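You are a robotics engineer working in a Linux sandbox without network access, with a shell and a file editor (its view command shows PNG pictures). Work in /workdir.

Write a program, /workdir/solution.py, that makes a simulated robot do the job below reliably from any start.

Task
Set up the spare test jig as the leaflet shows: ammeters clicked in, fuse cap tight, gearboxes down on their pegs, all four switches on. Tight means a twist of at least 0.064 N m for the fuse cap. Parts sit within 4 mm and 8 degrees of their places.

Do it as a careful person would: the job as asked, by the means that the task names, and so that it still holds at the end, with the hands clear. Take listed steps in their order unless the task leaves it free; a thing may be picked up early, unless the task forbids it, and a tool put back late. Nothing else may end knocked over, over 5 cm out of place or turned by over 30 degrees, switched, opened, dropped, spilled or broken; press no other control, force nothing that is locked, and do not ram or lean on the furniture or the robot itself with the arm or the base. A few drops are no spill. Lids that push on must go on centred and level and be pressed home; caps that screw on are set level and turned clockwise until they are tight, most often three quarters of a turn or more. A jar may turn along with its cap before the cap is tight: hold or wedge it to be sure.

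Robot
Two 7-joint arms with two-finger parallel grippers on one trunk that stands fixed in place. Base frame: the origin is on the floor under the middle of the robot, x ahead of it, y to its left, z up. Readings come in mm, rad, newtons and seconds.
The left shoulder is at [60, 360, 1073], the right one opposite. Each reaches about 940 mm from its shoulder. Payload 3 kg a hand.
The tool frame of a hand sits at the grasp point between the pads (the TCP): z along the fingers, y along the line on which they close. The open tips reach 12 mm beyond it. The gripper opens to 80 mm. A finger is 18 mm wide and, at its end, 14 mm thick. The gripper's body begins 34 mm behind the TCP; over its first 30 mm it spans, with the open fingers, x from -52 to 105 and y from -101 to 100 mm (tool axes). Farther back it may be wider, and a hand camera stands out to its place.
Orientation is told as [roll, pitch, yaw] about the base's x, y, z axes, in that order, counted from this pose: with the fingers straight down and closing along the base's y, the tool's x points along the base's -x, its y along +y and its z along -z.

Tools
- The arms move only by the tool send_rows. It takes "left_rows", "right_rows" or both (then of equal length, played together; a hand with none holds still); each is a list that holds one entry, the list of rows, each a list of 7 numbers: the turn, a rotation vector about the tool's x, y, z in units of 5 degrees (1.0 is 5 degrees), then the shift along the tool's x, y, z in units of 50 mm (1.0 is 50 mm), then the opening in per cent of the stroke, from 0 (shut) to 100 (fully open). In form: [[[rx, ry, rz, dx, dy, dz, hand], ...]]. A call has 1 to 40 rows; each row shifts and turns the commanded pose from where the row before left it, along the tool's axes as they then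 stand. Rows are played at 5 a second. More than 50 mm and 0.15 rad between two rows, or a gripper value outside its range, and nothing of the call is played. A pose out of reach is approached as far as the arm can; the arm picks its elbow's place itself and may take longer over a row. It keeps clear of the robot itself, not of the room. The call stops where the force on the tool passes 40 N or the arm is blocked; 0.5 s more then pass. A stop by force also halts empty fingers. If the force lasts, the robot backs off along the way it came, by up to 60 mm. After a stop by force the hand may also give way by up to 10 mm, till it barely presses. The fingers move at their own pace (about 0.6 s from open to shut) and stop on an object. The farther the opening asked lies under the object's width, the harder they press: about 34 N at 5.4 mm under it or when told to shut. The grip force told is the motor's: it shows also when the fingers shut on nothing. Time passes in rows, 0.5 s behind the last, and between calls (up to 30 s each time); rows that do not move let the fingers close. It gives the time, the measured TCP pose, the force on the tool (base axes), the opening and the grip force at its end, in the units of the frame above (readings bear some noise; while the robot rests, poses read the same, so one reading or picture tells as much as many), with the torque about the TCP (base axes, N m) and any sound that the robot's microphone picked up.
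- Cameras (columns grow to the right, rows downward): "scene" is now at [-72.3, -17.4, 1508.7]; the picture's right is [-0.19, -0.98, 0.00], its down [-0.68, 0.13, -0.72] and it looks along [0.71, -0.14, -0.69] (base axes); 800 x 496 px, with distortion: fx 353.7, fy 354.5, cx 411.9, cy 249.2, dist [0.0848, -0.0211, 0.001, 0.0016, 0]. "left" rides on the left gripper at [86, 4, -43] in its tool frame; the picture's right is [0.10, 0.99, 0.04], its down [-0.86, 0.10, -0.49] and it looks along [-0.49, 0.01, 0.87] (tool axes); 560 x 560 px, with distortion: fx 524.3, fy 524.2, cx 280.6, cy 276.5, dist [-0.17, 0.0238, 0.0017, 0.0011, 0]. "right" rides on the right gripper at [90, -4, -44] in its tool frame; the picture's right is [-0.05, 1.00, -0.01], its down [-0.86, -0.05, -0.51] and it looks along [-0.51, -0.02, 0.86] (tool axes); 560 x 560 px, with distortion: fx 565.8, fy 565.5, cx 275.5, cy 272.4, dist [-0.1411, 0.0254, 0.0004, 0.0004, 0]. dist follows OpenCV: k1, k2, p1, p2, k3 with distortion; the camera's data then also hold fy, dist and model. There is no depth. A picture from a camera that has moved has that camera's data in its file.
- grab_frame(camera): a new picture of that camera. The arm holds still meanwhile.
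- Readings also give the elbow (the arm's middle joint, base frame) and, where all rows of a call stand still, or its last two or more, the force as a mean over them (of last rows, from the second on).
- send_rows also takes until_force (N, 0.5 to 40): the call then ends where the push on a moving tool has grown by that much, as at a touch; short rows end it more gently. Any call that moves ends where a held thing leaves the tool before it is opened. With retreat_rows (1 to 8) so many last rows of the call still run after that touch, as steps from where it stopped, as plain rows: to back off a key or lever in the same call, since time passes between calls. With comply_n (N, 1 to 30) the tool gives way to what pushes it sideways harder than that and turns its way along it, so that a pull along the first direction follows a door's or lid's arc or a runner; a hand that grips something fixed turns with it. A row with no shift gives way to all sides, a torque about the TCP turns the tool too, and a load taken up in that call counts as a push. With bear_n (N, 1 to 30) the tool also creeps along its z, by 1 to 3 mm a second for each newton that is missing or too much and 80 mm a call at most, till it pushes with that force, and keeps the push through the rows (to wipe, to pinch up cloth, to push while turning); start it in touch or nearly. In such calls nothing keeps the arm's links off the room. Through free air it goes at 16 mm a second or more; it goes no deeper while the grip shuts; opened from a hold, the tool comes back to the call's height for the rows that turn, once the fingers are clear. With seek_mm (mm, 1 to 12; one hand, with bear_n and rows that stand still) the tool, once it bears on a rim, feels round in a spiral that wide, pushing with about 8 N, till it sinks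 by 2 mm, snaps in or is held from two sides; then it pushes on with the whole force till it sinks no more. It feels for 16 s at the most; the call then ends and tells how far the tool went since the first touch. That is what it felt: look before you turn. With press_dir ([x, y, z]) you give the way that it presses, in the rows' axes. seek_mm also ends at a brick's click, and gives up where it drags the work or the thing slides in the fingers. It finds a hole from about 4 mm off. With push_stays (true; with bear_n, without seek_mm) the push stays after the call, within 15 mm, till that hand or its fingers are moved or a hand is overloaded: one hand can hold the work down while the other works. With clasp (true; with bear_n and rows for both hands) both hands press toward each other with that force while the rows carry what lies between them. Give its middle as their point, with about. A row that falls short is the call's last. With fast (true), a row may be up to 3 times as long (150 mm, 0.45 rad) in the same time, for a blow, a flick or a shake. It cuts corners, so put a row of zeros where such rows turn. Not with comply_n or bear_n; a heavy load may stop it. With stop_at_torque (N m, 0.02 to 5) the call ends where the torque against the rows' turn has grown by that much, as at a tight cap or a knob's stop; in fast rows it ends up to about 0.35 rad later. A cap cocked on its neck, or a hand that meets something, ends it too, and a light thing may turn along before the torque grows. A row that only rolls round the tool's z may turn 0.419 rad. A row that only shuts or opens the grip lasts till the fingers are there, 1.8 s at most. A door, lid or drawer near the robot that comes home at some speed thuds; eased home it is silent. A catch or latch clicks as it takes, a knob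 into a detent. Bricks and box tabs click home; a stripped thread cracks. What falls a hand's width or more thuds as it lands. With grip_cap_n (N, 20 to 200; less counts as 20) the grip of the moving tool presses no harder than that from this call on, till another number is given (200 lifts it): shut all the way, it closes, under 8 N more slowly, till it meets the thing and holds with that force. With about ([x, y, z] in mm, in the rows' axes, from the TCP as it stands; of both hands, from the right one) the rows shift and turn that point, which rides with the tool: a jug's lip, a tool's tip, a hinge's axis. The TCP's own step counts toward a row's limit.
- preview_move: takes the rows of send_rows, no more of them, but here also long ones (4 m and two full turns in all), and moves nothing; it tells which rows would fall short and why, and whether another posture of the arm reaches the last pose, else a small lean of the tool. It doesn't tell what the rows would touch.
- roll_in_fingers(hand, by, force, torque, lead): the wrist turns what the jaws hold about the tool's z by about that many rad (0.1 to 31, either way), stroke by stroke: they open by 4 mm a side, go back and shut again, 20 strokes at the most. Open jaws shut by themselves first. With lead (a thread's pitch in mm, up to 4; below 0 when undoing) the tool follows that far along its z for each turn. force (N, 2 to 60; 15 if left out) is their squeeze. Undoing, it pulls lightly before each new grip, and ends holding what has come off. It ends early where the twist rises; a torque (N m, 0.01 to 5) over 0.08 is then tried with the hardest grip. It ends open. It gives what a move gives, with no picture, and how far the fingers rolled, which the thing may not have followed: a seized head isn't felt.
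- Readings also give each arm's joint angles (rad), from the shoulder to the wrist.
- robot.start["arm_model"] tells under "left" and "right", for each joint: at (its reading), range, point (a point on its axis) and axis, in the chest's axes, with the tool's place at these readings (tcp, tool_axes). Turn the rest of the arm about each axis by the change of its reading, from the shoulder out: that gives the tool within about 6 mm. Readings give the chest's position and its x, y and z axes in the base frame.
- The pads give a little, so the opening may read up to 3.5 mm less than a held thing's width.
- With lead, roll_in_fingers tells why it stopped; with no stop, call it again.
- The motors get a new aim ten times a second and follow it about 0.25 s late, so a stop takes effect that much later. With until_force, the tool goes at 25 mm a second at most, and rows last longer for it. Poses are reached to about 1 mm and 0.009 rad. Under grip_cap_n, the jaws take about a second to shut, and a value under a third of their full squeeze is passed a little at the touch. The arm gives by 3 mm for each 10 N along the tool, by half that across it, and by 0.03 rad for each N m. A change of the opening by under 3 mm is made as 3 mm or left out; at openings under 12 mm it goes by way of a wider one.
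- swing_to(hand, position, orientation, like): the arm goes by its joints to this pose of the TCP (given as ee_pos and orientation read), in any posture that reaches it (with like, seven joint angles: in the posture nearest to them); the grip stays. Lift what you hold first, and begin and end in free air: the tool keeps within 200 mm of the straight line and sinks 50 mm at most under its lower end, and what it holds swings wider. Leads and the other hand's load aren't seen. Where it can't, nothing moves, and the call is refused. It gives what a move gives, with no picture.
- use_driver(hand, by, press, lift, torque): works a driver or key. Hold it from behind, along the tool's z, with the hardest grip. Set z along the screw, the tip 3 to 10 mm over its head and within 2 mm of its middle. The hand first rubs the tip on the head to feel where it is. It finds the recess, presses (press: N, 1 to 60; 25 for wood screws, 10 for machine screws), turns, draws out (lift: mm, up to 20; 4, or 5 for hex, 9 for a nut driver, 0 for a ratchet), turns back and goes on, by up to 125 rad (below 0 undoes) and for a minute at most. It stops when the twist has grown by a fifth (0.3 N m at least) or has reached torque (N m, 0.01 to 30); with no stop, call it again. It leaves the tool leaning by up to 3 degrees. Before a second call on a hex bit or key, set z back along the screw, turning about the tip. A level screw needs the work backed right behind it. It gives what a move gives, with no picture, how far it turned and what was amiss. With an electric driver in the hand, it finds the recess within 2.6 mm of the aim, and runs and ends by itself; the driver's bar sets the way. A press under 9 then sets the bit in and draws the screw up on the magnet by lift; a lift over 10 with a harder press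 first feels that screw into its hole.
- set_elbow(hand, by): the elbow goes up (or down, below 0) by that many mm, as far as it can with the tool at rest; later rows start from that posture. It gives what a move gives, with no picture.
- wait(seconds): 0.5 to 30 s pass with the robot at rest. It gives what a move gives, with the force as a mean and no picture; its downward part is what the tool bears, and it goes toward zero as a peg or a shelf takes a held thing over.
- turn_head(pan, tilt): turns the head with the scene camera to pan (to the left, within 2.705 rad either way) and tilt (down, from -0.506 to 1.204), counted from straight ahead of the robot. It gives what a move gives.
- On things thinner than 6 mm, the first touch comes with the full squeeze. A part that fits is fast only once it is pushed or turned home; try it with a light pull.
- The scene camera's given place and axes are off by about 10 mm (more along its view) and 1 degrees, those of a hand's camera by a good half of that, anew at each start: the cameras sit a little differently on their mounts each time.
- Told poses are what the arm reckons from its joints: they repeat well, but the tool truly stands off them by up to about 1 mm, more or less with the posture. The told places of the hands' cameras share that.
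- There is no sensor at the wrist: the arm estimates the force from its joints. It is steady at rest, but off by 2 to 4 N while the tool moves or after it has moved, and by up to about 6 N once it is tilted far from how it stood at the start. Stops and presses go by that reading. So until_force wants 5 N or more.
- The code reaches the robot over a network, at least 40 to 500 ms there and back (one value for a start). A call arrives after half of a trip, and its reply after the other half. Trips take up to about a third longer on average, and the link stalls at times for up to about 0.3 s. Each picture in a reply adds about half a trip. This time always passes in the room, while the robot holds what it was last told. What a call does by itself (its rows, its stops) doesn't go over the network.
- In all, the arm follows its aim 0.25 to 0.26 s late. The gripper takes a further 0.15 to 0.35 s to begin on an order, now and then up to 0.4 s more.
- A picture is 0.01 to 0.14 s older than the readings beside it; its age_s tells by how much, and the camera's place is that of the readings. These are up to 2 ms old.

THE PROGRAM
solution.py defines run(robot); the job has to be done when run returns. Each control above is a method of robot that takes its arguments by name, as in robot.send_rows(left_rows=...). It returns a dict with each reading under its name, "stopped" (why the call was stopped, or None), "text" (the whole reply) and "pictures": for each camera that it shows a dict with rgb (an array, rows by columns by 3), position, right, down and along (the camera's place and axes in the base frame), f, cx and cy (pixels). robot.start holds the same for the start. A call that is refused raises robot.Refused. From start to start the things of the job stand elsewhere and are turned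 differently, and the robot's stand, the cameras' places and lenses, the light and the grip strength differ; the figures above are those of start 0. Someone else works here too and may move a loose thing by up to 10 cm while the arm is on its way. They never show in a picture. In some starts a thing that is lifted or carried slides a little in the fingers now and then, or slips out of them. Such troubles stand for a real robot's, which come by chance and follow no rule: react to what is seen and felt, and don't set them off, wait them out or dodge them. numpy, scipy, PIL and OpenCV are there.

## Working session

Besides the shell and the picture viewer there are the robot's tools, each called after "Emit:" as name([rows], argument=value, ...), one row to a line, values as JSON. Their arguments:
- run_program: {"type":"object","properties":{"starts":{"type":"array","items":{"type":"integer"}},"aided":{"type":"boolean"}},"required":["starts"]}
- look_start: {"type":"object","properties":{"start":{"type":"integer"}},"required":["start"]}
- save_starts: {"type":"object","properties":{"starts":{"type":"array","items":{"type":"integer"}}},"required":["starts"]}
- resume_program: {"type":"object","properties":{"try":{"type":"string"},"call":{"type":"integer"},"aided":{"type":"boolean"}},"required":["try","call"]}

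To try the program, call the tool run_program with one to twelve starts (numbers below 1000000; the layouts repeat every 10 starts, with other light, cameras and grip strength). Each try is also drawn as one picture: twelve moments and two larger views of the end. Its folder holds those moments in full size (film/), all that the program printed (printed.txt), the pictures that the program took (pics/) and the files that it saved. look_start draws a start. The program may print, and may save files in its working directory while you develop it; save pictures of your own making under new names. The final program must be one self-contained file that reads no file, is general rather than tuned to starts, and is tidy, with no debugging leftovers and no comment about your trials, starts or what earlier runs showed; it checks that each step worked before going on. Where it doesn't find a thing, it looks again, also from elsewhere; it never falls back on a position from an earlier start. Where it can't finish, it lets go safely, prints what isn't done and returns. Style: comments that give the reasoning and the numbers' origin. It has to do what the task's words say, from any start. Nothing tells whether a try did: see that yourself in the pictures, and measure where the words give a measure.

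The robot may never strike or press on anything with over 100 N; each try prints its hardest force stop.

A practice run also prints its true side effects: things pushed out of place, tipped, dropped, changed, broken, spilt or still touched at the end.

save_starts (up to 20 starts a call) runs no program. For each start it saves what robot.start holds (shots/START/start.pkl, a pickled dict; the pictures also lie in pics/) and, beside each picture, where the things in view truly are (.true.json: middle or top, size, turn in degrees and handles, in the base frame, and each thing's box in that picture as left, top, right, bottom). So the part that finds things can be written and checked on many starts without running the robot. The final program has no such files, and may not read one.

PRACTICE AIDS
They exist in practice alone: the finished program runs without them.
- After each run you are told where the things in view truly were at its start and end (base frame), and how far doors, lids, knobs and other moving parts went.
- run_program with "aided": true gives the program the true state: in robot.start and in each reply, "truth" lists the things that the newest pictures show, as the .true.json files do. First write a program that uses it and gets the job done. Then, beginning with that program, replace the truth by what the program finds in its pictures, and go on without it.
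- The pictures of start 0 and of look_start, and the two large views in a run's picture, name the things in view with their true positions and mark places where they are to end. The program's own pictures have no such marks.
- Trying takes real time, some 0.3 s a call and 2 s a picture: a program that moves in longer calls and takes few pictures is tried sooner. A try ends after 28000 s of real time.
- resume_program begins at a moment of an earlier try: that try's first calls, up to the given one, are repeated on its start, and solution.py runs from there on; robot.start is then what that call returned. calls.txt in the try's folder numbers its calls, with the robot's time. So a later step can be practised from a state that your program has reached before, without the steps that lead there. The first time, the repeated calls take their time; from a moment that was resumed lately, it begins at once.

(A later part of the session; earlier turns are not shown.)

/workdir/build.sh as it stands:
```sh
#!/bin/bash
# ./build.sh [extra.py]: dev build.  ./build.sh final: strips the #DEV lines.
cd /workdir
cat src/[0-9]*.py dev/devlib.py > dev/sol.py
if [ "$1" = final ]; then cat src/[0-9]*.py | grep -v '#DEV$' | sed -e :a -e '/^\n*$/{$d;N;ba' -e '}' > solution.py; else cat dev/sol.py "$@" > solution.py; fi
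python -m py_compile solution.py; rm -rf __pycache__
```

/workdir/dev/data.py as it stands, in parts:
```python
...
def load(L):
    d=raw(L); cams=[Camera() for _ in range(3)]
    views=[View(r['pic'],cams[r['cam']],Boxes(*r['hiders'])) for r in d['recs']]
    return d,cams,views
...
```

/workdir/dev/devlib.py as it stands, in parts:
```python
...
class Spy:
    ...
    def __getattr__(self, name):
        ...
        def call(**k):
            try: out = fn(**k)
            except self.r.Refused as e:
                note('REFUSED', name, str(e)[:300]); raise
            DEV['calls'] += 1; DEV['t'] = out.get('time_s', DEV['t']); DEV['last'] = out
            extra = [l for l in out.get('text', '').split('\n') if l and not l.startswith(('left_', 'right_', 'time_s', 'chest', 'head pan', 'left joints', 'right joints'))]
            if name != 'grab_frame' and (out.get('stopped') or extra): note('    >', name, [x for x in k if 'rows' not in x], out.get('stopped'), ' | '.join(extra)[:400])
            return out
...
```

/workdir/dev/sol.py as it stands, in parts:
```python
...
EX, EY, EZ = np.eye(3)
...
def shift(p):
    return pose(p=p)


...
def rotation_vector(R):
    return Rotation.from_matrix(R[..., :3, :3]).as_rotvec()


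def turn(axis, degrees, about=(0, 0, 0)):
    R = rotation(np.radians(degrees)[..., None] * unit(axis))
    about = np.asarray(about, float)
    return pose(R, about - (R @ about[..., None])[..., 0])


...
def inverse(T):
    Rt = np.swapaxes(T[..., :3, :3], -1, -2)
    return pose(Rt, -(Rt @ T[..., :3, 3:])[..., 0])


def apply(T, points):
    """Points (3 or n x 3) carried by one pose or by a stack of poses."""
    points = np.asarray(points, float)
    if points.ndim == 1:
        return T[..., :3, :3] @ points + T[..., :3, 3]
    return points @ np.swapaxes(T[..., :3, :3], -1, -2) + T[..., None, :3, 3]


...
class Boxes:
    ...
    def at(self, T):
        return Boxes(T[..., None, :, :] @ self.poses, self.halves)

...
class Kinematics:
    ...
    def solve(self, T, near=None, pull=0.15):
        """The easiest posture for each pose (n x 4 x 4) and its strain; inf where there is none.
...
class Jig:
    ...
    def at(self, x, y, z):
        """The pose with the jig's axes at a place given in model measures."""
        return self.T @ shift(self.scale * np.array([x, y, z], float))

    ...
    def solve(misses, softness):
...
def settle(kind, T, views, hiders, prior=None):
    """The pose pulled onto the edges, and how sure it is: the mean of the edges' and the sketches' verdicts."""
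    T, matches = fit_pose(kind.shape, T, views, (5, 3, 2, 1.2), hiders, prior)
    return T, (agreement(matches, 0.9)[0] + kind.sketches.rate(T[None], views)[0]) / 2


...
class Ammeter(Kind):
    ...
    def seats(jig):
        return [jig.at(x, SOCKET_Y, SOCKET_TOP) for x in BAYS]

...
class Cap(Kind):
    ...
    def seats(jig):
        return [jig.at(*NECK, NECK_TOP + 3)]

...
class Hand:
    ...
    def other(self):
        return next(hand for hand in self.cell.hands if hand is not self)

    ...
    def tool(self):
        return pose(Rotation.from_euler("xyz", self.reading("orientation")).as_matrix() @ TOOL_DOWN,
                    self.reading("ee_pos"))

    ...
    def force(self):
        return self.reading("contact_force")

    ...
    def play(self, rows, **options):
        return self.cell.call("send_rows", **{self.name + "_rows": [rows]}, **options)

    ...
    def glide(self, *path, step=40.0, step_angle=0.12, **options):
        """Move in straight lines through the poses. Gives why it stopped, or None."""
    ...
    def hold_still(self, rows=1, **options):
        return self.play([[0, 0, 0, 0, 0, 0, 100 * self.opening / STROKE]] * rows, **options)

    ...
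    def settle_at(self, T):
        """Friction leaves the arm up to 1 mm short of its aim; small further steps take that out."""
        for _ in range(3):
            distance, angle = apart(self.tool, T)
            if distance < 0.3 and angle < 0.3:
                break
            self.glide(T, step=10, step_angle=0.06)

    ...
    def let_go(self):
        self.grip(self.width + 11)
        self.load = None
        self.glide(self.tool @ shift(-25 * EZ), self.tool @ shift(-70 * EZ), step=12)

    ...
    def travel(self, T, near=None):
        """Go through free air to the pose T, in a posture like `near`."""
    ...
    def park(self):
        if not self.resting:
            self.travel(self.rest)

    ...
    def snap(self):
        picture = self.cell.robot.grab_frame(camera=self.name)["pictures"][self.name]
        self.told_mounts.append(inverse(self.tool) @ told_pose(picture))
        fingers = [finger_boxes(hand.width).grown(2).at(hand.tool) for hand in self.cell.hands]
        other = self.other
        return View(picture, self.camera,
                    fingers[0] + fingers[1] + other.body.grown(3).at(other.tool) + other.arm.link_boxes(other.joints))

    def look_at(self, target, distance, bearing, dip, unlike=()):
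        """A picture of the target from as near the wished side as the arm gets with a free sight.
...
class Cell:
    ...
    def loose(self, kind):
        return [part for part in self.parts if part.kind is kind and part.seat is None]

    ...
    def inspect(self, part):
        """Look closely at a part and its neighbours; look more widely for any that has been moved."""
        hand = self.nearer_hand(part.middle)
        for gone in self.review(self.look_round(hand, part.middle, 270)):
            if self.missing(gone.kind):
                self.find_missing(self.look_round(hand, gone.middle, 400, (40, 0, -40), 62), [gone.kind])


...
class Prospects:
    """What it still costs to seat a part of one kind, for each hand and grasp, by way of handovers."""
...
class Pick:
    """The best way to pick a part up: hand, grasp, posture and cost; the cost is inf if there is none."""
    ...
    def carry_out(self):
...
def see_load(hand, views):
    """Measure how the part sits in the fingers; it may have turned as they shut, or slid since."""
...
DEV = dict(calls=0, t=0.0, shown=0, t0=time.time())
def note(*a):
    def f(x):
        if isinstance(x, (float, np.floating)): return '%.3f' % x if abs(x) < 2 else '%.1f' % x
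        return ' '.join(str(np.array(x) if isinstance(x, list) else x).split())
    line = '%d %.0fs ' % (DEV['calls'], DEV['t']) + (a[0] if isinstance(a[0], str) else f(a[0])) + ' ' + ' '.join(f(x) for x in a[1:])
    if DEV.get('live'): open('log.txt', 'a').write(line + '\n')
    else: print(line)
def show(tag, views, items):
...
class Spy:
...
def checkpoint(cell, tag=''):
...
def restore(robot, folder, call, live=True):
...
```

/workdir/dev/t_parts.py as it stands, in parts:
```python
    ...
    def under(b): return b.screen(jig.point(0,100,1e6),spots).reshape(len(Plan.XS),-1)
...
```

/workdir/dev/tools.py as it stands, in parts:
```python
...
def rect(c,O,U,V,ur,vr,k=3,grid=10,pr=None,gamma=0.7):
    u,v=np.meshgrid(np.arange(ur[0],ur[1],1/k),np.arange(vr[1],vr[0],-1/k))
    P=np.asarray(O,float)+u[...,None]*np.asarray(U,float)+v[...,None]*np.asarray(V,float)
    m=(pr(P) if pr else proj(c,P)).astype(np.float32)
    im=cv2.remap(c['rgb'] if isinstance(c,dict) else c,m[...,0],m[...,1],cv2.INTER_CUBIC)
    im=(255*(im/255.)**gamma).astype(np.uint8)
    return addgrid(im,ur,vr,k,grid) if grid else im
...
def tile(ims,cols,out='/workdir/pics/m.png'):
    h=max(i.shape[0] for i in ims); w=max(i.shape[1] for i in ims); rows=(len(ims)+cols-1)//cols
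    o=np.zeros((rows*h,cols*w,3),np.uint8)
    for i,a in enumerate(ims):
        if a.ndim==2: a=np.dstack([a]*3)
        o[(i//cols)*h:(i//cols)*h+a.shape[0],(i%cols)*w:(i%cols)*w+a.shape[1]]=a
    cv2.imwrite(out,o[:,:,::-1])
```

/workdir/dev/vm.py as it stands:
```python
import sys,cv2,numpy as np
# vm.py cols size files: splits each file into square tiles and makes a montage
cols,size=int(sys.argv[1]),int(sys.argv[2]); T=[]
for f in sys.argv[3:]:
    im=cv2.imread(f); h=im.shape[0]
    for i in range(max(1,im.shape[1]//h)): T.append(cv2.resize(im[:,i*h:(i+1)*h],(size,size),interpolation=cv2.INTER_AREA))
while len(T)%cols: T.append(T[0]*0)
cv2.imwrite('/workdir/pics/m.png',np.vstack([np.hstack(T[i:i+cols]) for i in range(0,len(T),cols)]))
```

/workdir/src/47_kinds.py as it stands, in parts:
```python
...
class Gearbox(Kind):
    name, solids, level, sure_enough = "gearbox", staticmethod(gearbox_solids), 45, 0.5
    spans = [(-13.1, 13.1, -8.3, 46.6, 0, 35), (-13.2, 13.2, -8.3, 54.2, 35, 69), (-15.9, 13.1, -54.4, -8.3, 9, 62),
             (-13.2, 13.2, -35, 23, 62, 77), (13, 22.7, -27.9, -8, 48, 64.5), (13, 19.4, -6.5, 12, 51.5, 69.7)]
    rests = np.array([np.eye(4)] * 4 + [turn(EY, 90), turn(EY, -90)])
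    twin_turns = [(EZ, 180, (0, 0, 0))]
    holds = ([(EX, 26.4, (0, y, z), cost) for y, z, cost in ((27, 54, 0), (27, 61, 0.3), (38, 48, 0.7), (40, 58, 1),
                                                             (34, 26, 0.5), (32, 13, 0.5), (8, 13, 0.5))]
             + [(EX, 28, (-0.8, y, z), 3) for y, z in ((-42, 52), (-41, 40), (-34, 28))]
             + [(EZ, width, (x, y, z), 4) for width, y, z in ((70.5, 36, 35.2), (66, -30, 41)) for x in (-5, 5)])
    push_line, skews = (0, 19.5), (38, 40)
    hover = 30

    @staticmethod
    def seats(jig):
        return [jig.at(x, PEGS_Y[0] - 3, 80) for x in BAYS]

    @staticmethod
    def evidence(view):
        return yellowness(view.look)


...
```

Emit:
resume_program(try="010_start0", call=94)

```text
start 0: the program ran to its end; ended at 210 s after 49 calls; force stops 0; side effects: rj meter2 is still touched; picture: runs/011_start0/film.png
truly, at the start (base frame, mm): yellow gearbox middle [750.0, 218.0, 781.0], turned -119.0 degrees; yellow gearbox middle [774.0, 51.0, 775.0], turned 77.0 degrees; yellow gearbox middle [897.0, 95.0, 781.0], turned -100.0 degrees; yellow gearbox middle [872.0, 258.0, 775.0], turned 30.0 degrees; plug-in ammeter middle [699.0, -716.0, 750.0], turned 81.0 degrees; plug-in ammeter middle [564.0, -665.0, 750.0], turned -173.0 degrees; plug-in ammeter middle [692.0, -411.0, 753.0], turned -100.0 degrees; plug-in ammeter middle [494.0, -526.0, 750.0], turned -23.0 degrees; fuse cap middle [675.0, -472.0, 752.0], turned 13.0 degrees; spare jig first switch middle [652.0, 11.0, 799.0], turned to -0.0 degrees (shut 0.0, open 32.0); spare jig fourth switch middle [585.0, -278.0, 799.0], turned to -0.0 degrees (shut 0.0, open 32.0); spare jig second switch middle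 [630.0, -85.0, 799.0], turned to -0.0 degrees (shut 0.0, open 32.0); spare jig third switch middle [608.0, -182.0, 799.0], turned to -0.0 degrees (shut 0.0, open 32.0); meter holder middle [669.0, -545.0, 751.0], turned -102.0 degrees
truly, at the end (base frame, mm): yellow gearbox middle [750.0, 218.0, 781.0], turned -119.0 degrees; yellow gearbox middle [774.0, 51.0, 775.0], turned 77.0 degrees; yellow gearbox middle [872.0, 258.0, 775.0], turned 30.0 degrees; plug-in ammeter middle [699.0, -716.0, 750.0], turned 81.0 degrees; plug-in ammeter middle [804.0, -239.0, 826.0], turned -104.0 degrees; plug-in ammeter middle [692.0, -411.0, 753.0], turned -100.0 degrees; plug-in ammeter middle [494.0, -526.0, 750.0], turned -23.0 degrees; fuse cap middle [675.0, -472.0, 752.0], turned 13.0 degrees; test jig leaflet middle [1031.0, -354.0, 870.0], turned -101.0 degrees; meter holder middle [669.0, -545.0, 751.0], turned -102.0 degrees; gearbox holder middle [804.0, 146.0, 743.0], turned -119.0 degrees
truly, parts that move: spare jig first switch turns from 0 (shut) to 32 (open) degrees: -0 at the start, -0 to -0 on the way, -0 at the end; spare jig fourth switch turns from 0 (shut) to 32 (open) degrees: -0 at the start, -0 to -0 on the way, -0 at the end; spare jig second switch turns from 0 (shut) to 32 (open) degrees: -0 at the start, -0 to -0 on the way, -0 at the end; spare jig third switch turns from 0 (shut) to 32 (open) degrees: -0 at the start, -0 to -0 on the way, -0 at the end
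```

```bash
cd /workdir && cat runs/011_start0/log.txt; python dev/vm.py 2 592 runs/011_start0/v*hover.jpg $(ls runs/011_start0/v*load.jpg | tail -1)
```

```text
104 172s   load 1 0.560 0.252
104 172s     searched 0.560 0.252
104 172s raw [-0.02 0.44 19.33] [-0.03 -0.04 0.12]
104 172s   load 1 0.832 1.078
104 172s raw [-0.01 0.62 20.05] [-0.7 0.08 -0.1 ]
104 172s   load 2 0.716 1.037
104 172s raw [-0.06 0.57 20.22] [-0.18 -0.04 -0.29]
104 172s   anchor (np.float64(0.7333714365591004), np.float64(175.1240633304819)) [ 0.35 -0.22 0.12] [ 0.46 -0.27 0.1 ]
104 172s   anchor (np.float64(0.668658612129961), np.float64(423.1284982150292)) [ 0.18 0.07 -0.4 ] [ 0.19 0.14 -0.53]
104 172s   load 1 0.562 0.577
104 172s     searched 0.562 0.577
104 172s anchored [ 0.04 0.71 19.37] [-0.02 0.04 0.47]
104 172s   load 1 0.838 0.797
104 172s anchored [-0.27 0.66 19.56] [-0.62 -0. -0.07]
104 172s   load 2 0.718 0.884
104 172s anchored [-0.15 0.95 19.6 ] [-0.2 -0.07 -0.23]
107 176s CHECKPOINT hover
107 176s f0 [-0.4 1.5 -1.7]
108 178s down 15.0 [-0.43 0.25 15.71] [ 0.5 1.7 -2.4] [ 0.01 0.01 -0.04]
109 178s down 14.0 [-0.27 -0.02 14.71] [ 1. 1.2 -2.2] [ 0.02 0.2 -0.01]
110 179s down 13.0 [-0.34 0.27 13.41] [ 0.6 2.3 -2.3] [-0.1 0.16 0.02]
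111 180s down 12.0 [-0.22 0.2 12.21] [ 0.5 1.9 -2.6] [-0.05 0.13 0.03]
112 181s down 11.0 [-0.36 0.37 10.91] [ 0. 2.8 -2.3] [-0.2 0.12 0.04]
113 182s down 10.0 [-0.41 0.15 9.81] [ 0.2 2.3 -1.9] [-0.07 0.13 -0.01]
114 183s down 9.0 [-0.41 0.15 9.91] [ 0.1 2.3 -2. ] [-0.07 0.11 -0.01]
115 184s down 8.0 [0.08 0.26 8.21] [-0.7 3.1 -0.4] [-0.2 0.08 0.01]
116 185s down 7.0 [-0.22 0.2 6.91] [-1. 3.3 -0.7] [-0.21 -0.06 0.07]
117 186s down 6.0 [-0.24 0.29 5.71] [-0.6 2.8 -1.2] [-0.15 -0.03 0.08]
118 187s down 5.0 [-0.24 0.29 5.71] [-0.4 2.9 -1.4] [-0.16 -0.03 0.1 ]
119 188s down 4.0 [-0.12 0.22 4.61] [-0.1 2.8 -1.8] [-0.11 0. 0.14]
120 189s down 3.0 [-0.14 0.32 3.41] [-1.1 3. -1.7] [-0.08 -0.06 0.18]
121 190s down 2.0 [-0.04 0.34 2.21] [-1.2 2.3 -0.6] [-0.04 -0.03 0.16]
122 191s down 1.000 [0.27 0.37 1.7 ] [-0.9 3. 0. ] [-0.01 -0.11 0.1 ]
123 192s down 0.000 [0.37 0.39 1.6 ] [-1.4 2.5 1.7] [-0.07 -0.07 0.11]
124 193s down -1.000 [0.3 0.4 1.5] [-1.3 2.1 3.2] [-0.04 -0.08 0.11]
125 194s down -2.0 [0.3 0.4 1.5] [-2.5 2.4 5.2] [-0.07 -0.02 0.12]
126 195s down -3.0 [0.35 0.38 1.5 ] [-1.2 2.2 5.9] [-0.06 -0.14 0.09]
127 196s down -4.0 [0.2 0.38 1.4 ] [-3.4 2.3 7.4] [-0.06 -0.11 0.11]
128 197s down -5.0 [0.23 0.45 1.4 ] [-2.2 2.3 8.6] [-0.11 -0.05 0.11]
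129 198s down -6.0 [0.1 0.55 1.4 ] [-4.8 2.1 10.4] [-0.09 0.01 0.08]
130 199s down -7.0 [0.01 0.51 1.3 ] [-3.8 1.8 11.5] [-0.09 -0.04 0.09]
131 200s down -8.0 [-0.04 0.48 1.31] [-4.1 1.7 13.1] [-0.1 -0.02 0.09]
131 200s time_s: 199.6
left_ee_pos: [668.6, -131.4, 924.2]
left_orientation: [0.128, -0.75, -0.878]
left_contact_force: [2.5, 2.4, -0.8]
left_moment: [-0.29, 0.14, -0.46]
left_gripper_width: 74.3
left_gripper_force: 0.1
left_joint angles: [0.663, 0.712, 0.023, 1.742, 0.028, -0.072, -0.182]
left_elbow: [271.3, 193.2, 1257.9]
right_ee_pos: [805.2, -238.8, 843.1]
right_orientation: [0.0, -0.173, 1.335]
right_contact_force: [-4.1, 1.7, 13.1]
right_moment: [-0.1, -0.02, 0.09]
right_gripper_width: 27.7
right_gripper_force: 34.0
right_joint angles: [0.059, 0.895, 0.101, 1.321, 0.11, 0.869, -1.283]
right_elbow: [356.9, -334.1, 1206.0]
right joints allow a turn about the tool's z of: [3.665, -2.618]
chest position: [-0.5, 0.0, 1072.9]
chest axes: [[1.0, 0.0, 0.0005], [0.0, 1.0, -0.0001], [-0.0005, 0.0001, 1.0]]
head pan, tilt: [-0.188, 0.761] 
131 200s ['stopped' 'text' 'time_s' 'left_ee_pos' 'left_orientation' 'left_contact_force' 'left_moment' 'left_gripper_width' 'left_gripper_force' 'left_joint angles' 'left_elbow' 'right_ee_pos' 'right_orientation' 'right_contact_force' 'right_moment' 'right_gripper_width' 'right_gripper_force' 'right_joint angles' 'right_elbow' "right joints allow a turn about the tool's z of" 'chest position' 'chest axes' 'head pan, tilt' 'pictures'] 
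133 200s   load 2 0.673 0.808
133 200s in [-0.04 0.23 2.06] [0.43 0.06 0.17]
134 201s up [-0.07 0.26 2.06] [-2.8 3.2 11.3]
135 202s up [-0.15 0.33 2.16] [-2.3 2.2 8.6]
136 203s up [-0.15 0.33 2.16] [-1.5 2.2 6.9]
137 204s up [-0.17 0.35 2.25] [-2.5 2.5 3.9]
138 205s up [-0.06 -0.06 2.26] [-0.2 2.3 1.7]
139 206s up [ 0.12 -0.12 2.36] [-0.8 2.5 -1.2]
140 207s up [ 0.15 -0.22 2.86] [-0.7 2.5 -2.2]
141 208s up [ 0.15 -0.22 5.16] [-0.5 1.4 -2.6]
142 209s up [ 0.05 -0.24 5.96] [-0.6 1. -2.5]
143 210s up [-0.07 -0.17 8.06] [-0.3 0.5 -3.5]
```

View /workdir/pics/m.png

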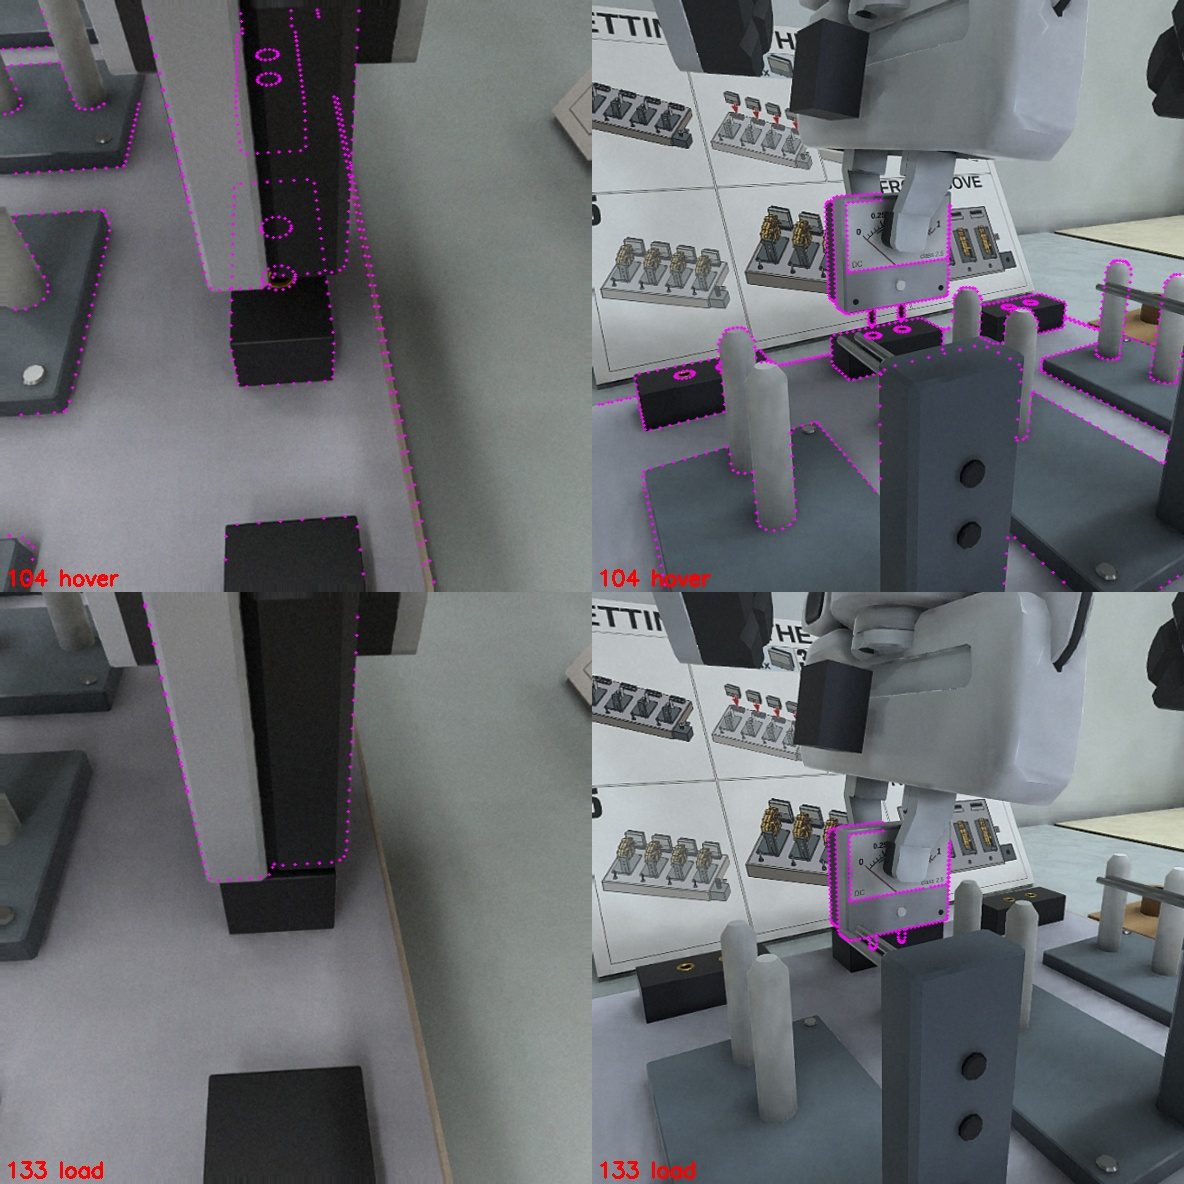

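```bash
cd /workdir && cat > dev/e3.py <<'E'
def run(robot):
    cell = restore(Spy(robot), '011_start0', 107)
    hand = cell.hands[1]; part = hand.load; kind = part.kind; S = kind.seats(cell.jig)[2]
    up = lambda h, x=0, y=0: S @ shift([x,y,h]) @ inverse(hand.load_pose)
    where = lambda: (inverse(S) @ hand.tool @ hand.load_pose)[:3,3]
    down = lambda: (-EZ @ hand.tool[:3,:3]).tolist()
    for x,y in ((1.5,0),(-1.5,0),(0,1.5),(0,-1.5),(2.5,0),(0,2.8),(0,-2.5)):
        hand.glide(up(17,x,y), step=5); hand.settle_at(up(17,x,y)); a=where()
        s = hand.glide(up(0,x,y), step=2, until_force=6); note('try', a, where(), hand.force)
        hand.glide(shift(14*EZ)@hand.tool, step=5)
    hand.glide(up(16,2,2), step=5); hand.settle_at(up(15,2,2))
    hand.hold_still(3, bear_n=10, seek_mm=5, press_dir=down()); note('seek', where(), hand.force)
    for f in (14, 18, 22, 26, 30):
        hand.hold_still(8, bear_n=f, press_dir=down()); note('bear', f, where(), hand.force, [k for k in DEV['last'] if not k.startswith(('left','right'))])
    see_load(hand, [hand.snap(), hand.other.snap()]); note('in', (inverse(S)@part.T)[:3,3], np.degrees(rotation_vector(inverse(S)@part.T)))
    for k in range(14):
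        hand.play([[0,0,0,*(2*EZ @ hand.tool[:3,:3] / 50), 0]]); note('up', where(), hand.force)
E
./build.sh dev/e3.py
```

```text
(no output)
```

Emit:
resume_program(try="011_start0", call=107)

```text
start 0: the program ran to its end; ended at 265 s after 68 calls; force stops 0; side effects: rj meter2 is still touched; picture: runs/012_start0/film.png
truly, at the start (base frame, mm): yellow gearbox middle [750.0, 218.0, 781.0], turned -119.0 degrees; yellow gearbox middle [774.0, 51.0, 775.0], turned 77.0 degrees; yellow gearbox middle [897.0, 95.0, 781.0], turned -100.0 degrees; yellow gearbox middle [872.0, 258.0, 775.0], turned 30.0 degrees; plug-in ammeter middle [699.0, -716.0, 750.0], turned 81.0 degrees; plug-in ammeter middle [564.0, -665.0, 750.0], turned -173.0 degrees; plug-in ammeter middle [692.0, -411.0, 753.0], turned -100.0 degrees; plug-in ammeter middle [494.0, -526.0, 750.0], turned -23.0 degrees; fuse cap middle [675.0, -472.0, 752.0], turned 13.0 degrees; spare jig first switch middle [652.0, 11.0, 799.0], turned to -0.0 degrees (shut 0.0, open 32.0); spare jig fourth switch middle [585.0, -278.0, 799.0], turned to -0.0 degrees (shut 0.0, open 32.0); spare jig second switch middle [630.0, -85.0, 799.0], turned to -0.0 degrees (shut 0.0, open 32.0); spare jig third switch middle [608.0, -182.0, 799.0], turned to -0.0 degrees (shut 0.0, open 32.0); meter holder middle [669.0, -545.0, 751.0], turned -102.0 degrees
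truly, at the end (base frame, mm): yellow gearbox middle [750.0, 218.0, 781.0], turned -119.0 degrees; yellow gearbox middle [774.0, 51.0, 775.0], turned 77.0 degrees; yellow gearbox middle [872.0, 258.0, 775.0], turned 30.0 degrees; plug-in ammeter middle [699.0, -716.0, 750.0], turned 81.0 degrees; plug-in ammeter middle [805.0, -239.0, 830.0], turned -103.0 degrees; plug-in ammeter middle [692.0, -411.0, 753.0], turned -100.0 degrees; plug-in ammeter middle [494.0, -526.0, 750.0], turned -23.0 degrees; fuse cap middle [675.0, -472.0, 752.0], turned 13.0 degrees; test jig leaflet middle [1031.0, -354.0, 870.0], turned -101.0 degrees; meter holder middle [669.0, -545.0, 751.0], turned -102.0 degrees; gearbox holder middle [804.0, 146.0, 743.0], turned -119.0 degrees
truly, parts that move: spare jig first switch turns from 0 (shut) to 32 (open) degrees: -0 at the start, -0 to -0 on the way, -0 at the end; spare jig fourth switch turns from 0 (shut) to 32 (open) degrees: -0 at the start, -0 to -0 on the way, -0 at the end; spare jig second switch turns from 0 (shut) to 32 (open) degrees: -0 at the start, -0 to -0 on the way, -0 at the end; spare jig third switch turns from 0 (shut) to 32 (open) degrees: -0 at the start, -0 to -0 on the way, -0 at the end
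```

```bash
cd /workdir && cat runs/012_start0/log.txt
```

```text
112 184s     > send_rows ['until_force'] stopped in row 4 (right hand): the force on the tool changed by as much as was asked; the commanded pose now lies on the row's line, as far along as the tool got stopped in row 4 (right hand): the force on the tool changed by as much as was asked; the commanded pose now lies on the row's line, as far along as the tool got
112 184s try [ 2.16 0.16 17. ] [ 1.68 0.46 14. ] [-1.3 0.9 0. ]
118 191s     > send_rows ['until_force'] stopped in row 5 (right hand): the force on the tool changed by as much as was asked; the commanded pose now lies on the row's line, as far along as the tool got stopped in row 5 (right hand): the force on the tool changed by as much as was asked; the commanded pose now lies on the row's line, as far along as the tool got
118 191s try [-1.19 -0.09 16.8 ] [-0.63 0.21 12.6 ] [-1.2 -0.3 -1.3]
124 199s     > send_rows ['until_force'] stopped in row 5 (right hand): the force on the tool changed by as much as was asked; the commanded pose now lies on the row's line, as far along as the tool got stopped in row 5 (right hand): the force on the tool changed by as much as was asked; the commanded pose now lies on the row's line, as far along as the tool got
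124 199s try [-0.14 1.34 16.69] [-0.18 1.93 14. ] [ 0.1 1.4 -1.6]
130 206s     > send_rows ['until_force'] stopped in row 5 (right hand): the force on the tool changed by as much as was asked; the commanded pose now lies on the row's line, as far along as the tool got stopped in row 5 (right hand): the force on the tool changed by as much as was asked; the commanded pose now lies on the row's line, as far along as the tool got
130 206s try [ 0.03 -1.32 17.4 ] [ 0.57 -1.03 13.9 ] [ 1.2 1.5 -1.1]
136 213s     > send_rows ['until_force'] stopped in row 5 (right hand): the force on the tool changed by as much as was asked; the commanded pose now lies on the row's line, as far along as the tool got stopped in row 5 (right hand): the force on the tool changed by as much as was asked; the commanded pose now lies on the row's line, as far along as the tool got
136 213s try [ 3.07 -0.76 17.4 ] [ 2.39 -0.55 13.9 ] [ 1.2 1.1 -1. ]
142 221s     > send_rows ['until_force'] stopped in row 6 (right hand): the force on the tool changed by as much as was asked; the commanded pose now lies on the row's line, as far along as the tool got stopped in row 6 (right hand): the force on the tool changed by as much as was asked; the commanded pose now lies on the row's line, as far along as the tool got
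142 221s try [ 0.91 2.96 17.11] [-0.36 3.43 14.01] [ 2. 0.8 -1.9]
148 228s     > send_rows ['until_force'] stopped in row 5 (right hand): the force on the tool changed by as much as was asked; the commanded pose now lies on the row's line, as far along as the tool got stopped in row 5 (right hand): the force on the tool changed by as much as was asked; the commanded pose now lies on the row's line, as far along as the tool got
148 228s try [-0.21 -2.59 17.6 ] [ 0.52 -2.17 14. ] [ 0.6 -0.3 -0.8]
154 238s     > send_rows ['bear_n' 'seek_mm' 'press_dir'] stopped in row 3 (right hand): it sank and bears again, or is held from two sides; the commanded pose is now the measured one the right tool went since the first touch: [-1.4, 2.0, -12.2] | stopped in row 3 (right hand): it sank and bears again, or is held from two sides; the commanded pose is now the measured one
154 238s seek [-0.49 1.11 1.69] [-0.4 3.1 -0.6]
155 241s bear 14 [-0.95 1.04 1.19] [-6.3 2.7 13.2] ['stopped' 'text' 'time_s' 'chest position' 'chest axes' 'head pan, tilt' 'pictures']
156 243s     > send_rows ['bear_n' 'press_dir'] None heard: snap
156 243s bear 18 [-0.64 0.2 0.29] [-14. 1. 17.8] ['stopped' 'text' 'time_s' 'chest position' 'chest axes' 'head pan, tilt' 'heard' 'pictures']
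157 246s bear 22 [-0.73 0.28 0.1 ] [-19.6 -0.3 24.3] ['stopped' 'text' 'time_s' 'chest position' 'chest axes' 'head pan, tilt' 'pictures']
158 248s bear 26 [-0.73 0.28 -0. ] [-21.1 -0.4 27.1] ['stopped' 'text' 'time_s' 'chest position' 'chest axes' 'head pan, tilt' 'pictures']
159 250s bear 30 [-0.77 0.37 -0.2 ] [-19.6 0.1 28.8] ['stopped' 'text' 'time_s' 'chest position' 'chest axes' 'head pan, tilt' 'pictures']
161 250s   load 2 0.654 1.353
161 250s in [-0.31 -0.14 0.99] [0.22 0.25 0.47]
162 252s up [-0.29 -0.04 0.89] [-14.7 0.6 23.6]
163 253s up [-0.21 -0.12 0.89] [-18.2 -0.5 22.7]
164 254s up [-0.21 -0.21 0.79] [-18.9 0.2 20.3]
165 255s up [-0.13 -0.21 0.7 ] [-8.7 1.6 12.9]
166 256s up [-0.13 -0.25 0.7 ] [-15.6 0.1 14.8]
167 257s up [-0.13 -0.25 0.7 ] [-12.5 0. 9.7]
168 258s up [-0.13 -0.21 0.7 ] [-4.5 0.7 3.7]
169 259s up [-0.13 -0.25 0.7 ] [-8.8 0.7 4.2]
170 260s up [-0.13 -0.25 0.7 ] [-8.2 0.8 1.9]
171 261s up [-0.08 -0.25 0.7 ] [-7.9 0.7 -1.9]
172 262s up [-0.08 -0.25 0.7 ] [-5.5 1.1 -7.6]
173 263s up [-0.08 -0.25 0.7 ] [ -0.4 1.4 -17.9]
174 264s     > send_rows [] None heard: pop
174 264s up [-0.73 3.11 14.5 ] [-3.8 -0.7 7.4]
175 265s up [-0.73 1.3 11.4 ] [ 1.5 0.5 -2.1]
```

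```bash
cd /workdir
cat > dev/e4.py <<'E'
def run(robot):
    cell = restore(Spy(robot), '009_start0', 45)
    kind = cell.gearbox; pr = Prospects(cell, kind)
    picks = [Pick(cell, p, pr) for p in cell.loose(kind)]; note('picks', [p.cost for p in picks])
    part = min(picks, key=lambda p: p.cost).part
    cell.inspect(part); pick = Pick(cell, part, pr); pick.carry_out(); hand = pick.hand; checkpoint(cell, 'picked')
    # hold it with the underside toward the other hand
    best=[]
    for a in range(0,360,20):
      for t in (60,80):
        T = cell.jig.at(-100,60,300) @ turn(EY,-t) @ turn(EZ,a); q,s = hand.arm.solve(T@inverse(hand.load_pose)); best.append((s[0],T))
    T=min(best,key=lambda b:b[0])[1]; hand.travel(T@inverse(hand.load_pose))
    vs=[]
    for b,d in ((90,10),(60,10),(120,10)):
        v=hand.other.look_at(apply(T,[0,15,10]),170,cell.jig.bearing+b,d,vs)
        if v: vs.append(v)
    see_load(hand, vs+[hand.snap()])
    pickle.dump((part.T,cell.jig.scale,[(v.rgb,v.pose,v.focal,v.centre) for v in vs]),open('under.pkl','wb'))
    checkpoint(cell,'shown')
E
./build.sh dev/e4.py
```

```text
(no output)
```

Emit:
resume_program(try="009_start0", call=45)

```text
start 0: the program ran to its end; ended at 115 s after 25 calls; force stops 0; side effects: rj gearbox1 is still touched; picture: runs/013_start0/film.png
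truly, at the start (base frame, mm): yellow gearbox middle [750.0, 218.0, 781.0], turned -119.0 degrees; yellow gearbox middle [774.0, 51.0, 775.0], turned 77.0 degrees; yellow gearbox middle [897.0, 95.0, 781.0], turned -100.0 degrees; yellow gearbox middle [872.0, 258.0, 775.0], turned 30.0 degrees; plug-in ammeter middle [699.0, -716.0, 750.0], turned 81.0 degrees; plug-in ammeter middle [564.0, -665.0, 750.0], turned -173.0 degrees; plug-in ammeter middle [692.0, -411.0, 753.0], turned -100.0 degrees; plug-in ammeter middle [494.0, -526.0, 750.0], turned -23.0 degrees; fuse cap middle [675.0, -472.0, 752.0], turned 13.0 degrees; spare jig first switch middle [652.0, 11.0, 799.0], turned to -0.0 degrees (shut 0.0, open 32.0); spare jig fourth switch middle [585.0, -278.0, 799.0], turned to -0.0 degrees (shut 0.0, open 32.0); spare jig second switch middle [630.0, -85.0, 799.0], turned to -0.0 degrees (shut 0.0, open 32.0); spare jig third switch middle [608.0, -182.0, 799.0], turned to -0.0 degrees (shut 0.0, open 32.0); meter holder middle [669.0, -545.0, 751.0], turned -102.0 degrees
truly, at the end (base frame, mm): yellow gearbox middle [708.0, -32.0, 1053.0], turned -44.0 degrees; yellow gearbox middle [774.0, 51.0, 775.0], turned 77.0 degrees; yellow gearbox middle [897.0, 95.0, 781.0], turned -100.0 degrees; yellow gearbox middle [872.0, 258.0, 775.0], turned 30.0 degrees; plug-in ammeter middle [699.0, -716.0, 750.0], turned 81.0 degrees; plug-in ammeter middle [564.0, -665.0, 750.0], turned -173.0 degrees; plug-in ammeter middle [692.0, -411.0, 753.0], turned -100.0 degrees; plug-in ammeter middle [494.0, -526.0, 750.0], turned -23.0 degrees; fuse cap middle [675.0, -472.0, 752.0], turned 13.0 degrees; spare jig third switch middle [608.0, -182.0, 799.0],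 turned to -0.0 degrees (shut 0.0, open 32.0); gearbox holder middle [804.0, 146.0, 743.0], turned -119.0 degrees; spare jig fourth switch middle [585.0, -278.0, 799.0], turned to -0.0 degrees (shut 0.0, open 32.0)
truly, parts that move: spare jig first switch turns from 0 (shut) to 32 (open) degrees: -0 at the start, -0 to -0 on the way, -0 at the end; spare jig fourth switch turns from 0 (shut) to 32 (open) degrees: -0 at the start, -0 to -0 on the way, -0 at the end; spare jig second switch turns from 0 (shut) to 32 (open) degrees: -0 at the start, -0 to -0 on the way, -0 at the end; spare jig third switch turns from 0 (shut) to 32 (open) degrees: -0 at the start, -0 to -0 on the way, -0 at the end
```

```bash
cd /workdir && cat runs/013_start0/log.txt; python dev/vm.py 4 480 runs/013_start0/v*.jpg
```

```text
45 0s picks [ inf 14.82 6.55 18.4 ]
49 85s   review gearbox [874.72 258.45 774.5 ] 0.823 0.996
49 85s   review gearbox [750.06 216.77 782.56] 0.782 1.171
49 85s pick gearbox [750.42 217.13 781.78] left 6.6 2.4 [[-1. -0. -0. ] [ 0. 0.17 -0.98] [ 0. 26.68 53.37]] 26.1 36.1
52 89s   last look 0.779 175.7 0.442
54 94s   reach None [-0.16 0.69 -0.14] 0.372 [ 2.7 0. -0.3]
58 98s   shut 27.7 26.1 33.4 [2.2 0.4 0.4]
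61 101s   load 1 0.553 0.452
61 101s CHECKPOINT picked
70 114s   load 4 0.710 1.550
70 114s CHECKPOINT shown
```

View /workdir/pics/m.png

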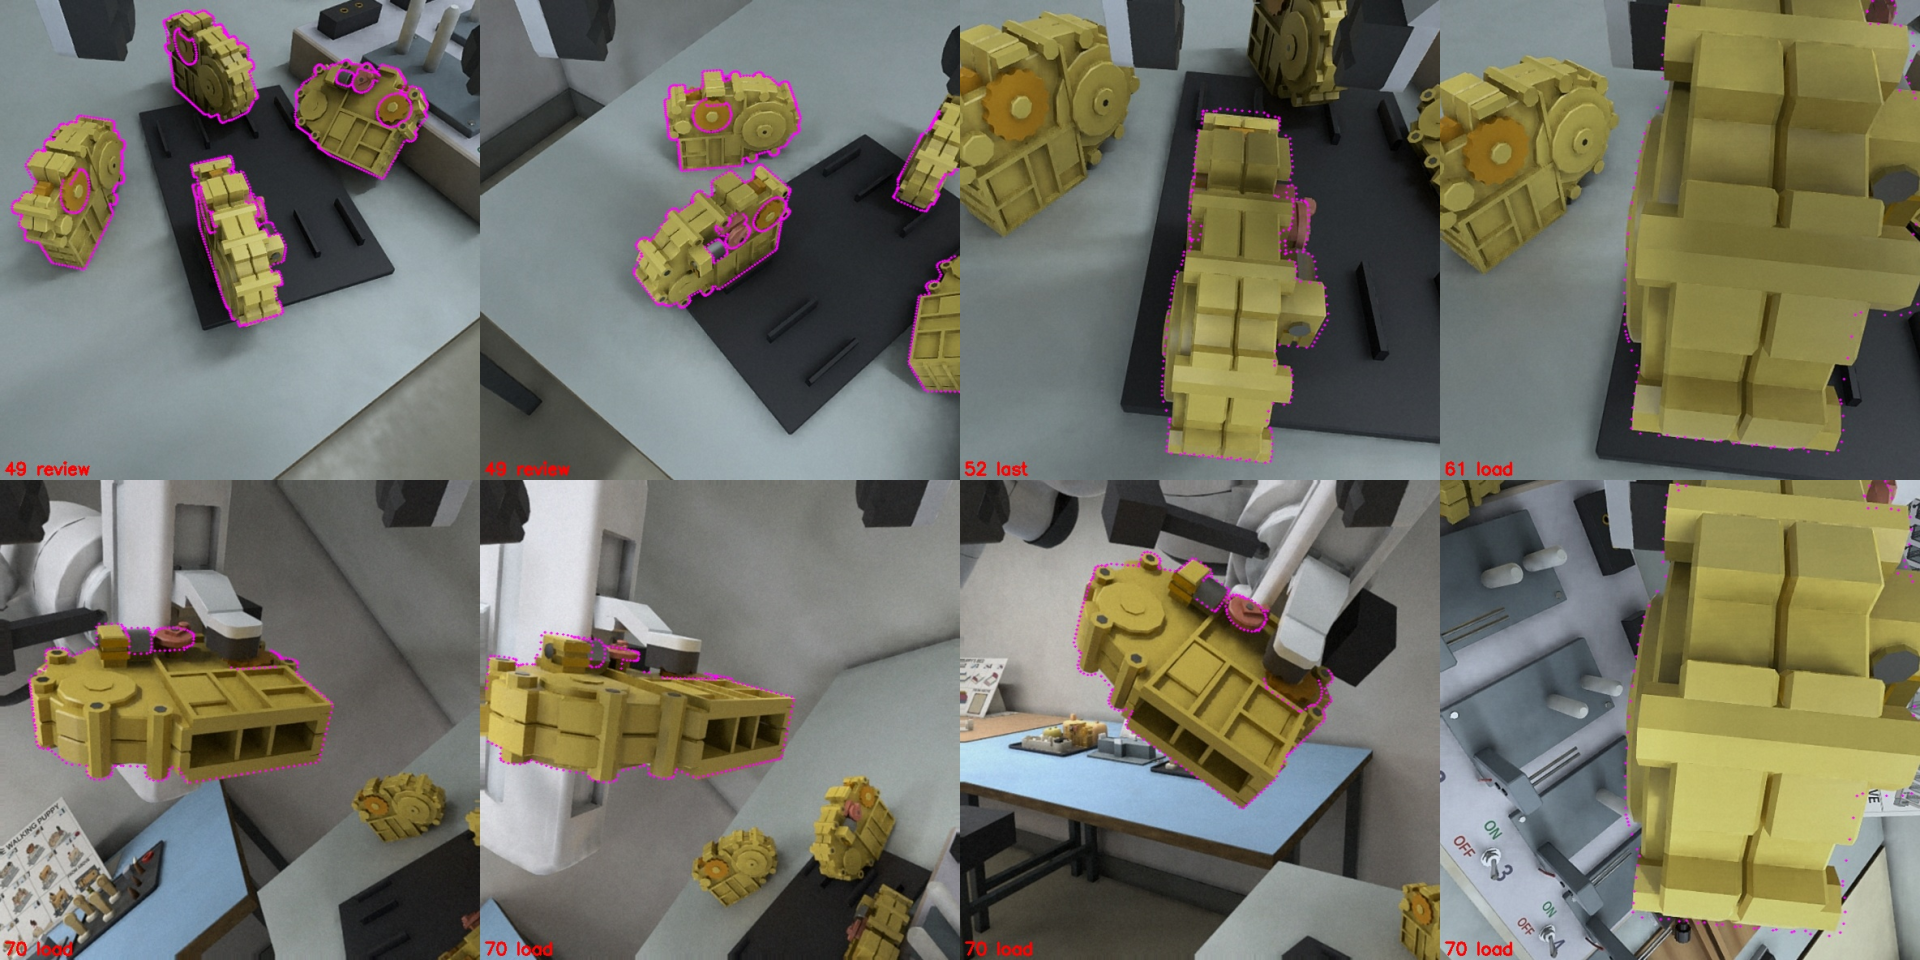

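```bash
cd /workdir/dev && python - <<'E'
from tools import *
from sol import *
T,s,vs=pickle.load(open('../runs/013_start0/under.pkl','rb')); ims=[]
for rgb,P,f,c in vs:
    pr=lambda X:(lambda q:q[...,:2]/q[...,2:]*f+c)((X-P[:3,3])@P[:3,:3])
    ims.append(rect(rgb,T[:3,3],T[:3,1]*s,T[:3,0]*s,(-15,55),(-20,20),8,5,pr))
tile(ims,3)
E
cd ..; cat > dev/e5.py <<'E'
def run(robot):
    cell = restore(Spy(robot), '013_start0', 70)
    hand = cell.hands[0]; part = hand.load; kind = part.kind; S = kind.seats(cell.jig)[0]
    up = lambda h, x=0, y=0: S @ shift([x,y,h]) @ inverse(hand.load_pose)
    where = lambda: (inverse(S) @ hand.tool @ hand.load_pose)[:3,3]
    down = lambda: (-EZ @ hand.tool[:3,:3]).tolist()
    hand.other.park(); hand.travel(up(70)); hand.glide(up(32), step=5, until_force=6); note('hover', where(), hand.force)
    v2 = hand.other.look_at(S[:3,3]+25*EZ, 230, cell.jig.bearing+70, 25)
    see_load(hand, [hand.snap(), v2]); checkpoint(cell,'hover')
    for x,y in ((0,0),(2,0),(-2,0),(0,2),(0,-2),(4,0),(0,4),(0,-4),(0,0)):
        hand.glide(up(30,x,y), step=5); hand.settle_at(up(30,x,y)); a=where()
        s = hand.glide(up(-30,x,y), step=3, until_force=6); note('try', a, where(), hand.force)
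        if (x,y)==(0,0): see_load(hand, [hand.snap(), hand.other.snap()]); note('in', (inverse(S)@part.T)[:3,3], np.degrees(rotation_vector(inverse(S)@part.T)))
        hand.glide(shift((30-where()[2])*EZ)@hand.tool, step=5)
    hand.glide(up(-30), step=3, until_force=6)
    for f in (10, 18, 28):
        hand.hold_still(3, bear_n=f, seek_mm=1, press_dir=down()); note('seek', f, where(), hand.force)
        see_load(hand, [hand.snap(), hand.other.snap()]); note('in', (inverse(S)@part.T)[:3,3], np.degrees(rotation_vector(inverse(S)@part.T)))
    hand.let_go()
    vs=[hand.snap(), hand.other.snap()]; T,sure=settle(kind,part.T,vs,cell.jig.boxes); show('free',vs,[(kind.shape,T)]); note('free', sure, (inverse(S)@T)[:3,3], np.degrees(rotation_vector(inverse(S)@T)))
E
./build.sh dev/e5.py
```

```text
(no output)
```

View /workdir/pics/m.png

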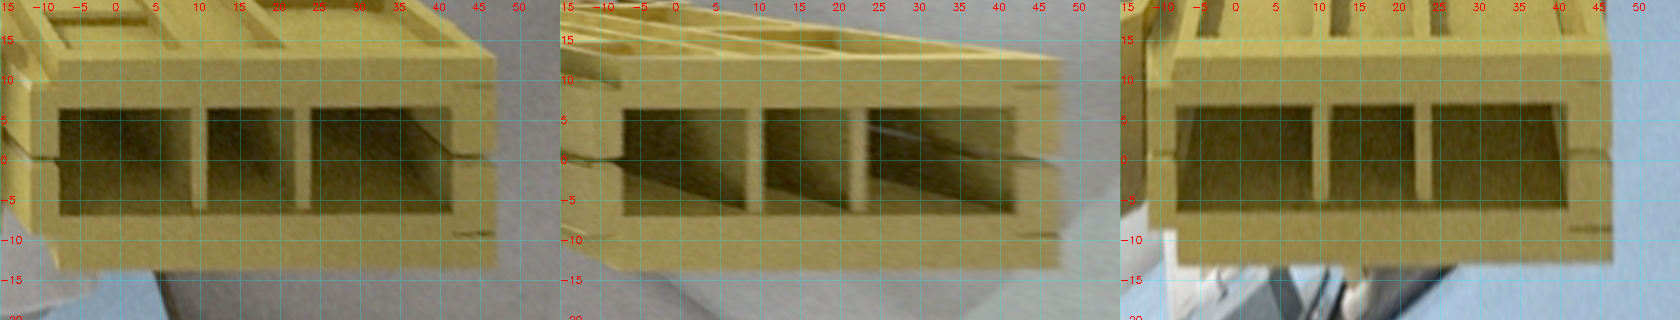

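```bash
cd /workdir && sed -i 's/PEGS_Y\[0\] - 3, 80/PEGS_Y[0] - 0.2, 80/; s/push_line, skews = (0, 19.5)/push_line, skews = (0, 16.7)/' src/47_kinds.py && ./build.sh dev/e5.py && sed -i "s/' | '.join(extra)\[:400\])/' | '.join(l for l in extra if not l.startswith('stopped'))[:300])/; s/out.get('stopped'), ' | '/(out.get('stopped') or '')[:110], ' | '/" dev/devlib.py && ./build.sh dev/e5.py
```

```text
(no output)
```

Emit:
resume_program(try="013_start0", call=70)

```text
start 0: the program ran to its end; ended at 271 s after 78 calls; force stops 0; side effects: none; picture: runs/014_start0/film.png
truly, at the start (base frame, mm): yellow gearbox middle [750.0, 218.0, 781.0], turned -119.0 degrees; yellow gearbox middle [774.0, 51.0, 775.0], turned 77.0 degrees; yellow gearbox middle [897.0, 95.0, 781.0], turned -100.0 degrees; yellow gearbox middle [872.0, 258.0, 775.0], turned 30.0 degrees; plug-in ammeter middle [699.0, -716.0, 750.0], turned 81.0 degrees; plug-in ammeter middle [564.0, -665.0, 750.0], turned -173.0 degrees; plug-in ammeter middle [692.0, -411.0, 753.0], turned -100.0 degrees; plug-in ammeter middle [494.0, -526.0, 750.0], turned -23.0 degrees; fuse cap middle [675.0, -472.0, 752.0], turned 13.0 degrees; spare jig first switch middle [652.0, 11.0, 799.0], turned to -0.0 degrees (shut 0.0, open 32.0); spare jig fourth switch middle [585.0, -278.0, 799.0], turned to -0.0 degrees (shut 0.0, open 32.0); spare jig second switch middle [630.0, -85.0, 799.0], turned to -0.0 degrees (shut 0.0, open 32.0); spare jig third switch middle [608.0, -182.0, 799.0], turned to -0.0 degrees (shut 0.0, open 32.0); meter holder middle [669.0, -545.0, 751.0], turned -102.0 degrees
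truly, at the end (base frame, mm): yellow gearbox middle [751.0, -27.0, 844.0], turned -103.0 degrees; yellow gearbox middle [774.0, 51.0, 775.0], turned 77.0 degrees; yellow gearbox middle [897.0, 95.0, 781.0], turned -100.0 degrees; yellow gearbox middle [872.0, 258.0, 775.0], turned 30.0 degrees; plug-in ammeter middle [699.0, -716.0, 750.0], turned 81.0 degrees; plug-in ammeter middle [564.0, -665.0, 750.0], turned -173.0 degrees; plug-in ammeter middle [692.0, -411.0, 753.0], turned -100.0 degrees; plug-in ammeter middle [494.0, -526.0, 750.0], turned -23.0 degrees; fuse cap middle [675.0, -472.0, 752.0], turned 13.0 degrees; spare jig second switch middle [630.0, -85.0, 799.0], turned to -0.0 degrees (shut 0.0, open 32.0); spare jig first switch middle [652.0, 11.0, 799.0], turned to -0.0 degrees (shut 0.0, open 32.0); gearbox holder middle [804.0, 146.0, 743.0], turned -119.0 degrees; test jig leaflet middle [1031.0, -354.0, 870.0], turned -101.0 degrees; meter holder middle [669.0, -545.0, 751.0], turned -102.0 degrees
truly, parts that move: spare jig first switch turns from 0 (shut) to 32 (open) degrees: -0 at the start, -0 to -0 on the way, -0 at the end; spare jig fourth switch turns from 0 (shut) to 32 (open) degrees: -0 at the start, -0 to -0 on the way, -0 at the end; spare jig second switch turns from 0 (shut) to 32 (open) degrees: -0 at the start, -0 to -0 on the way, -0 at the end; spare jig third switch turns from 0 (shut) to 32 (open) degrees: -0 at the start, -0 to -0 on the way, -0 at the end
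```

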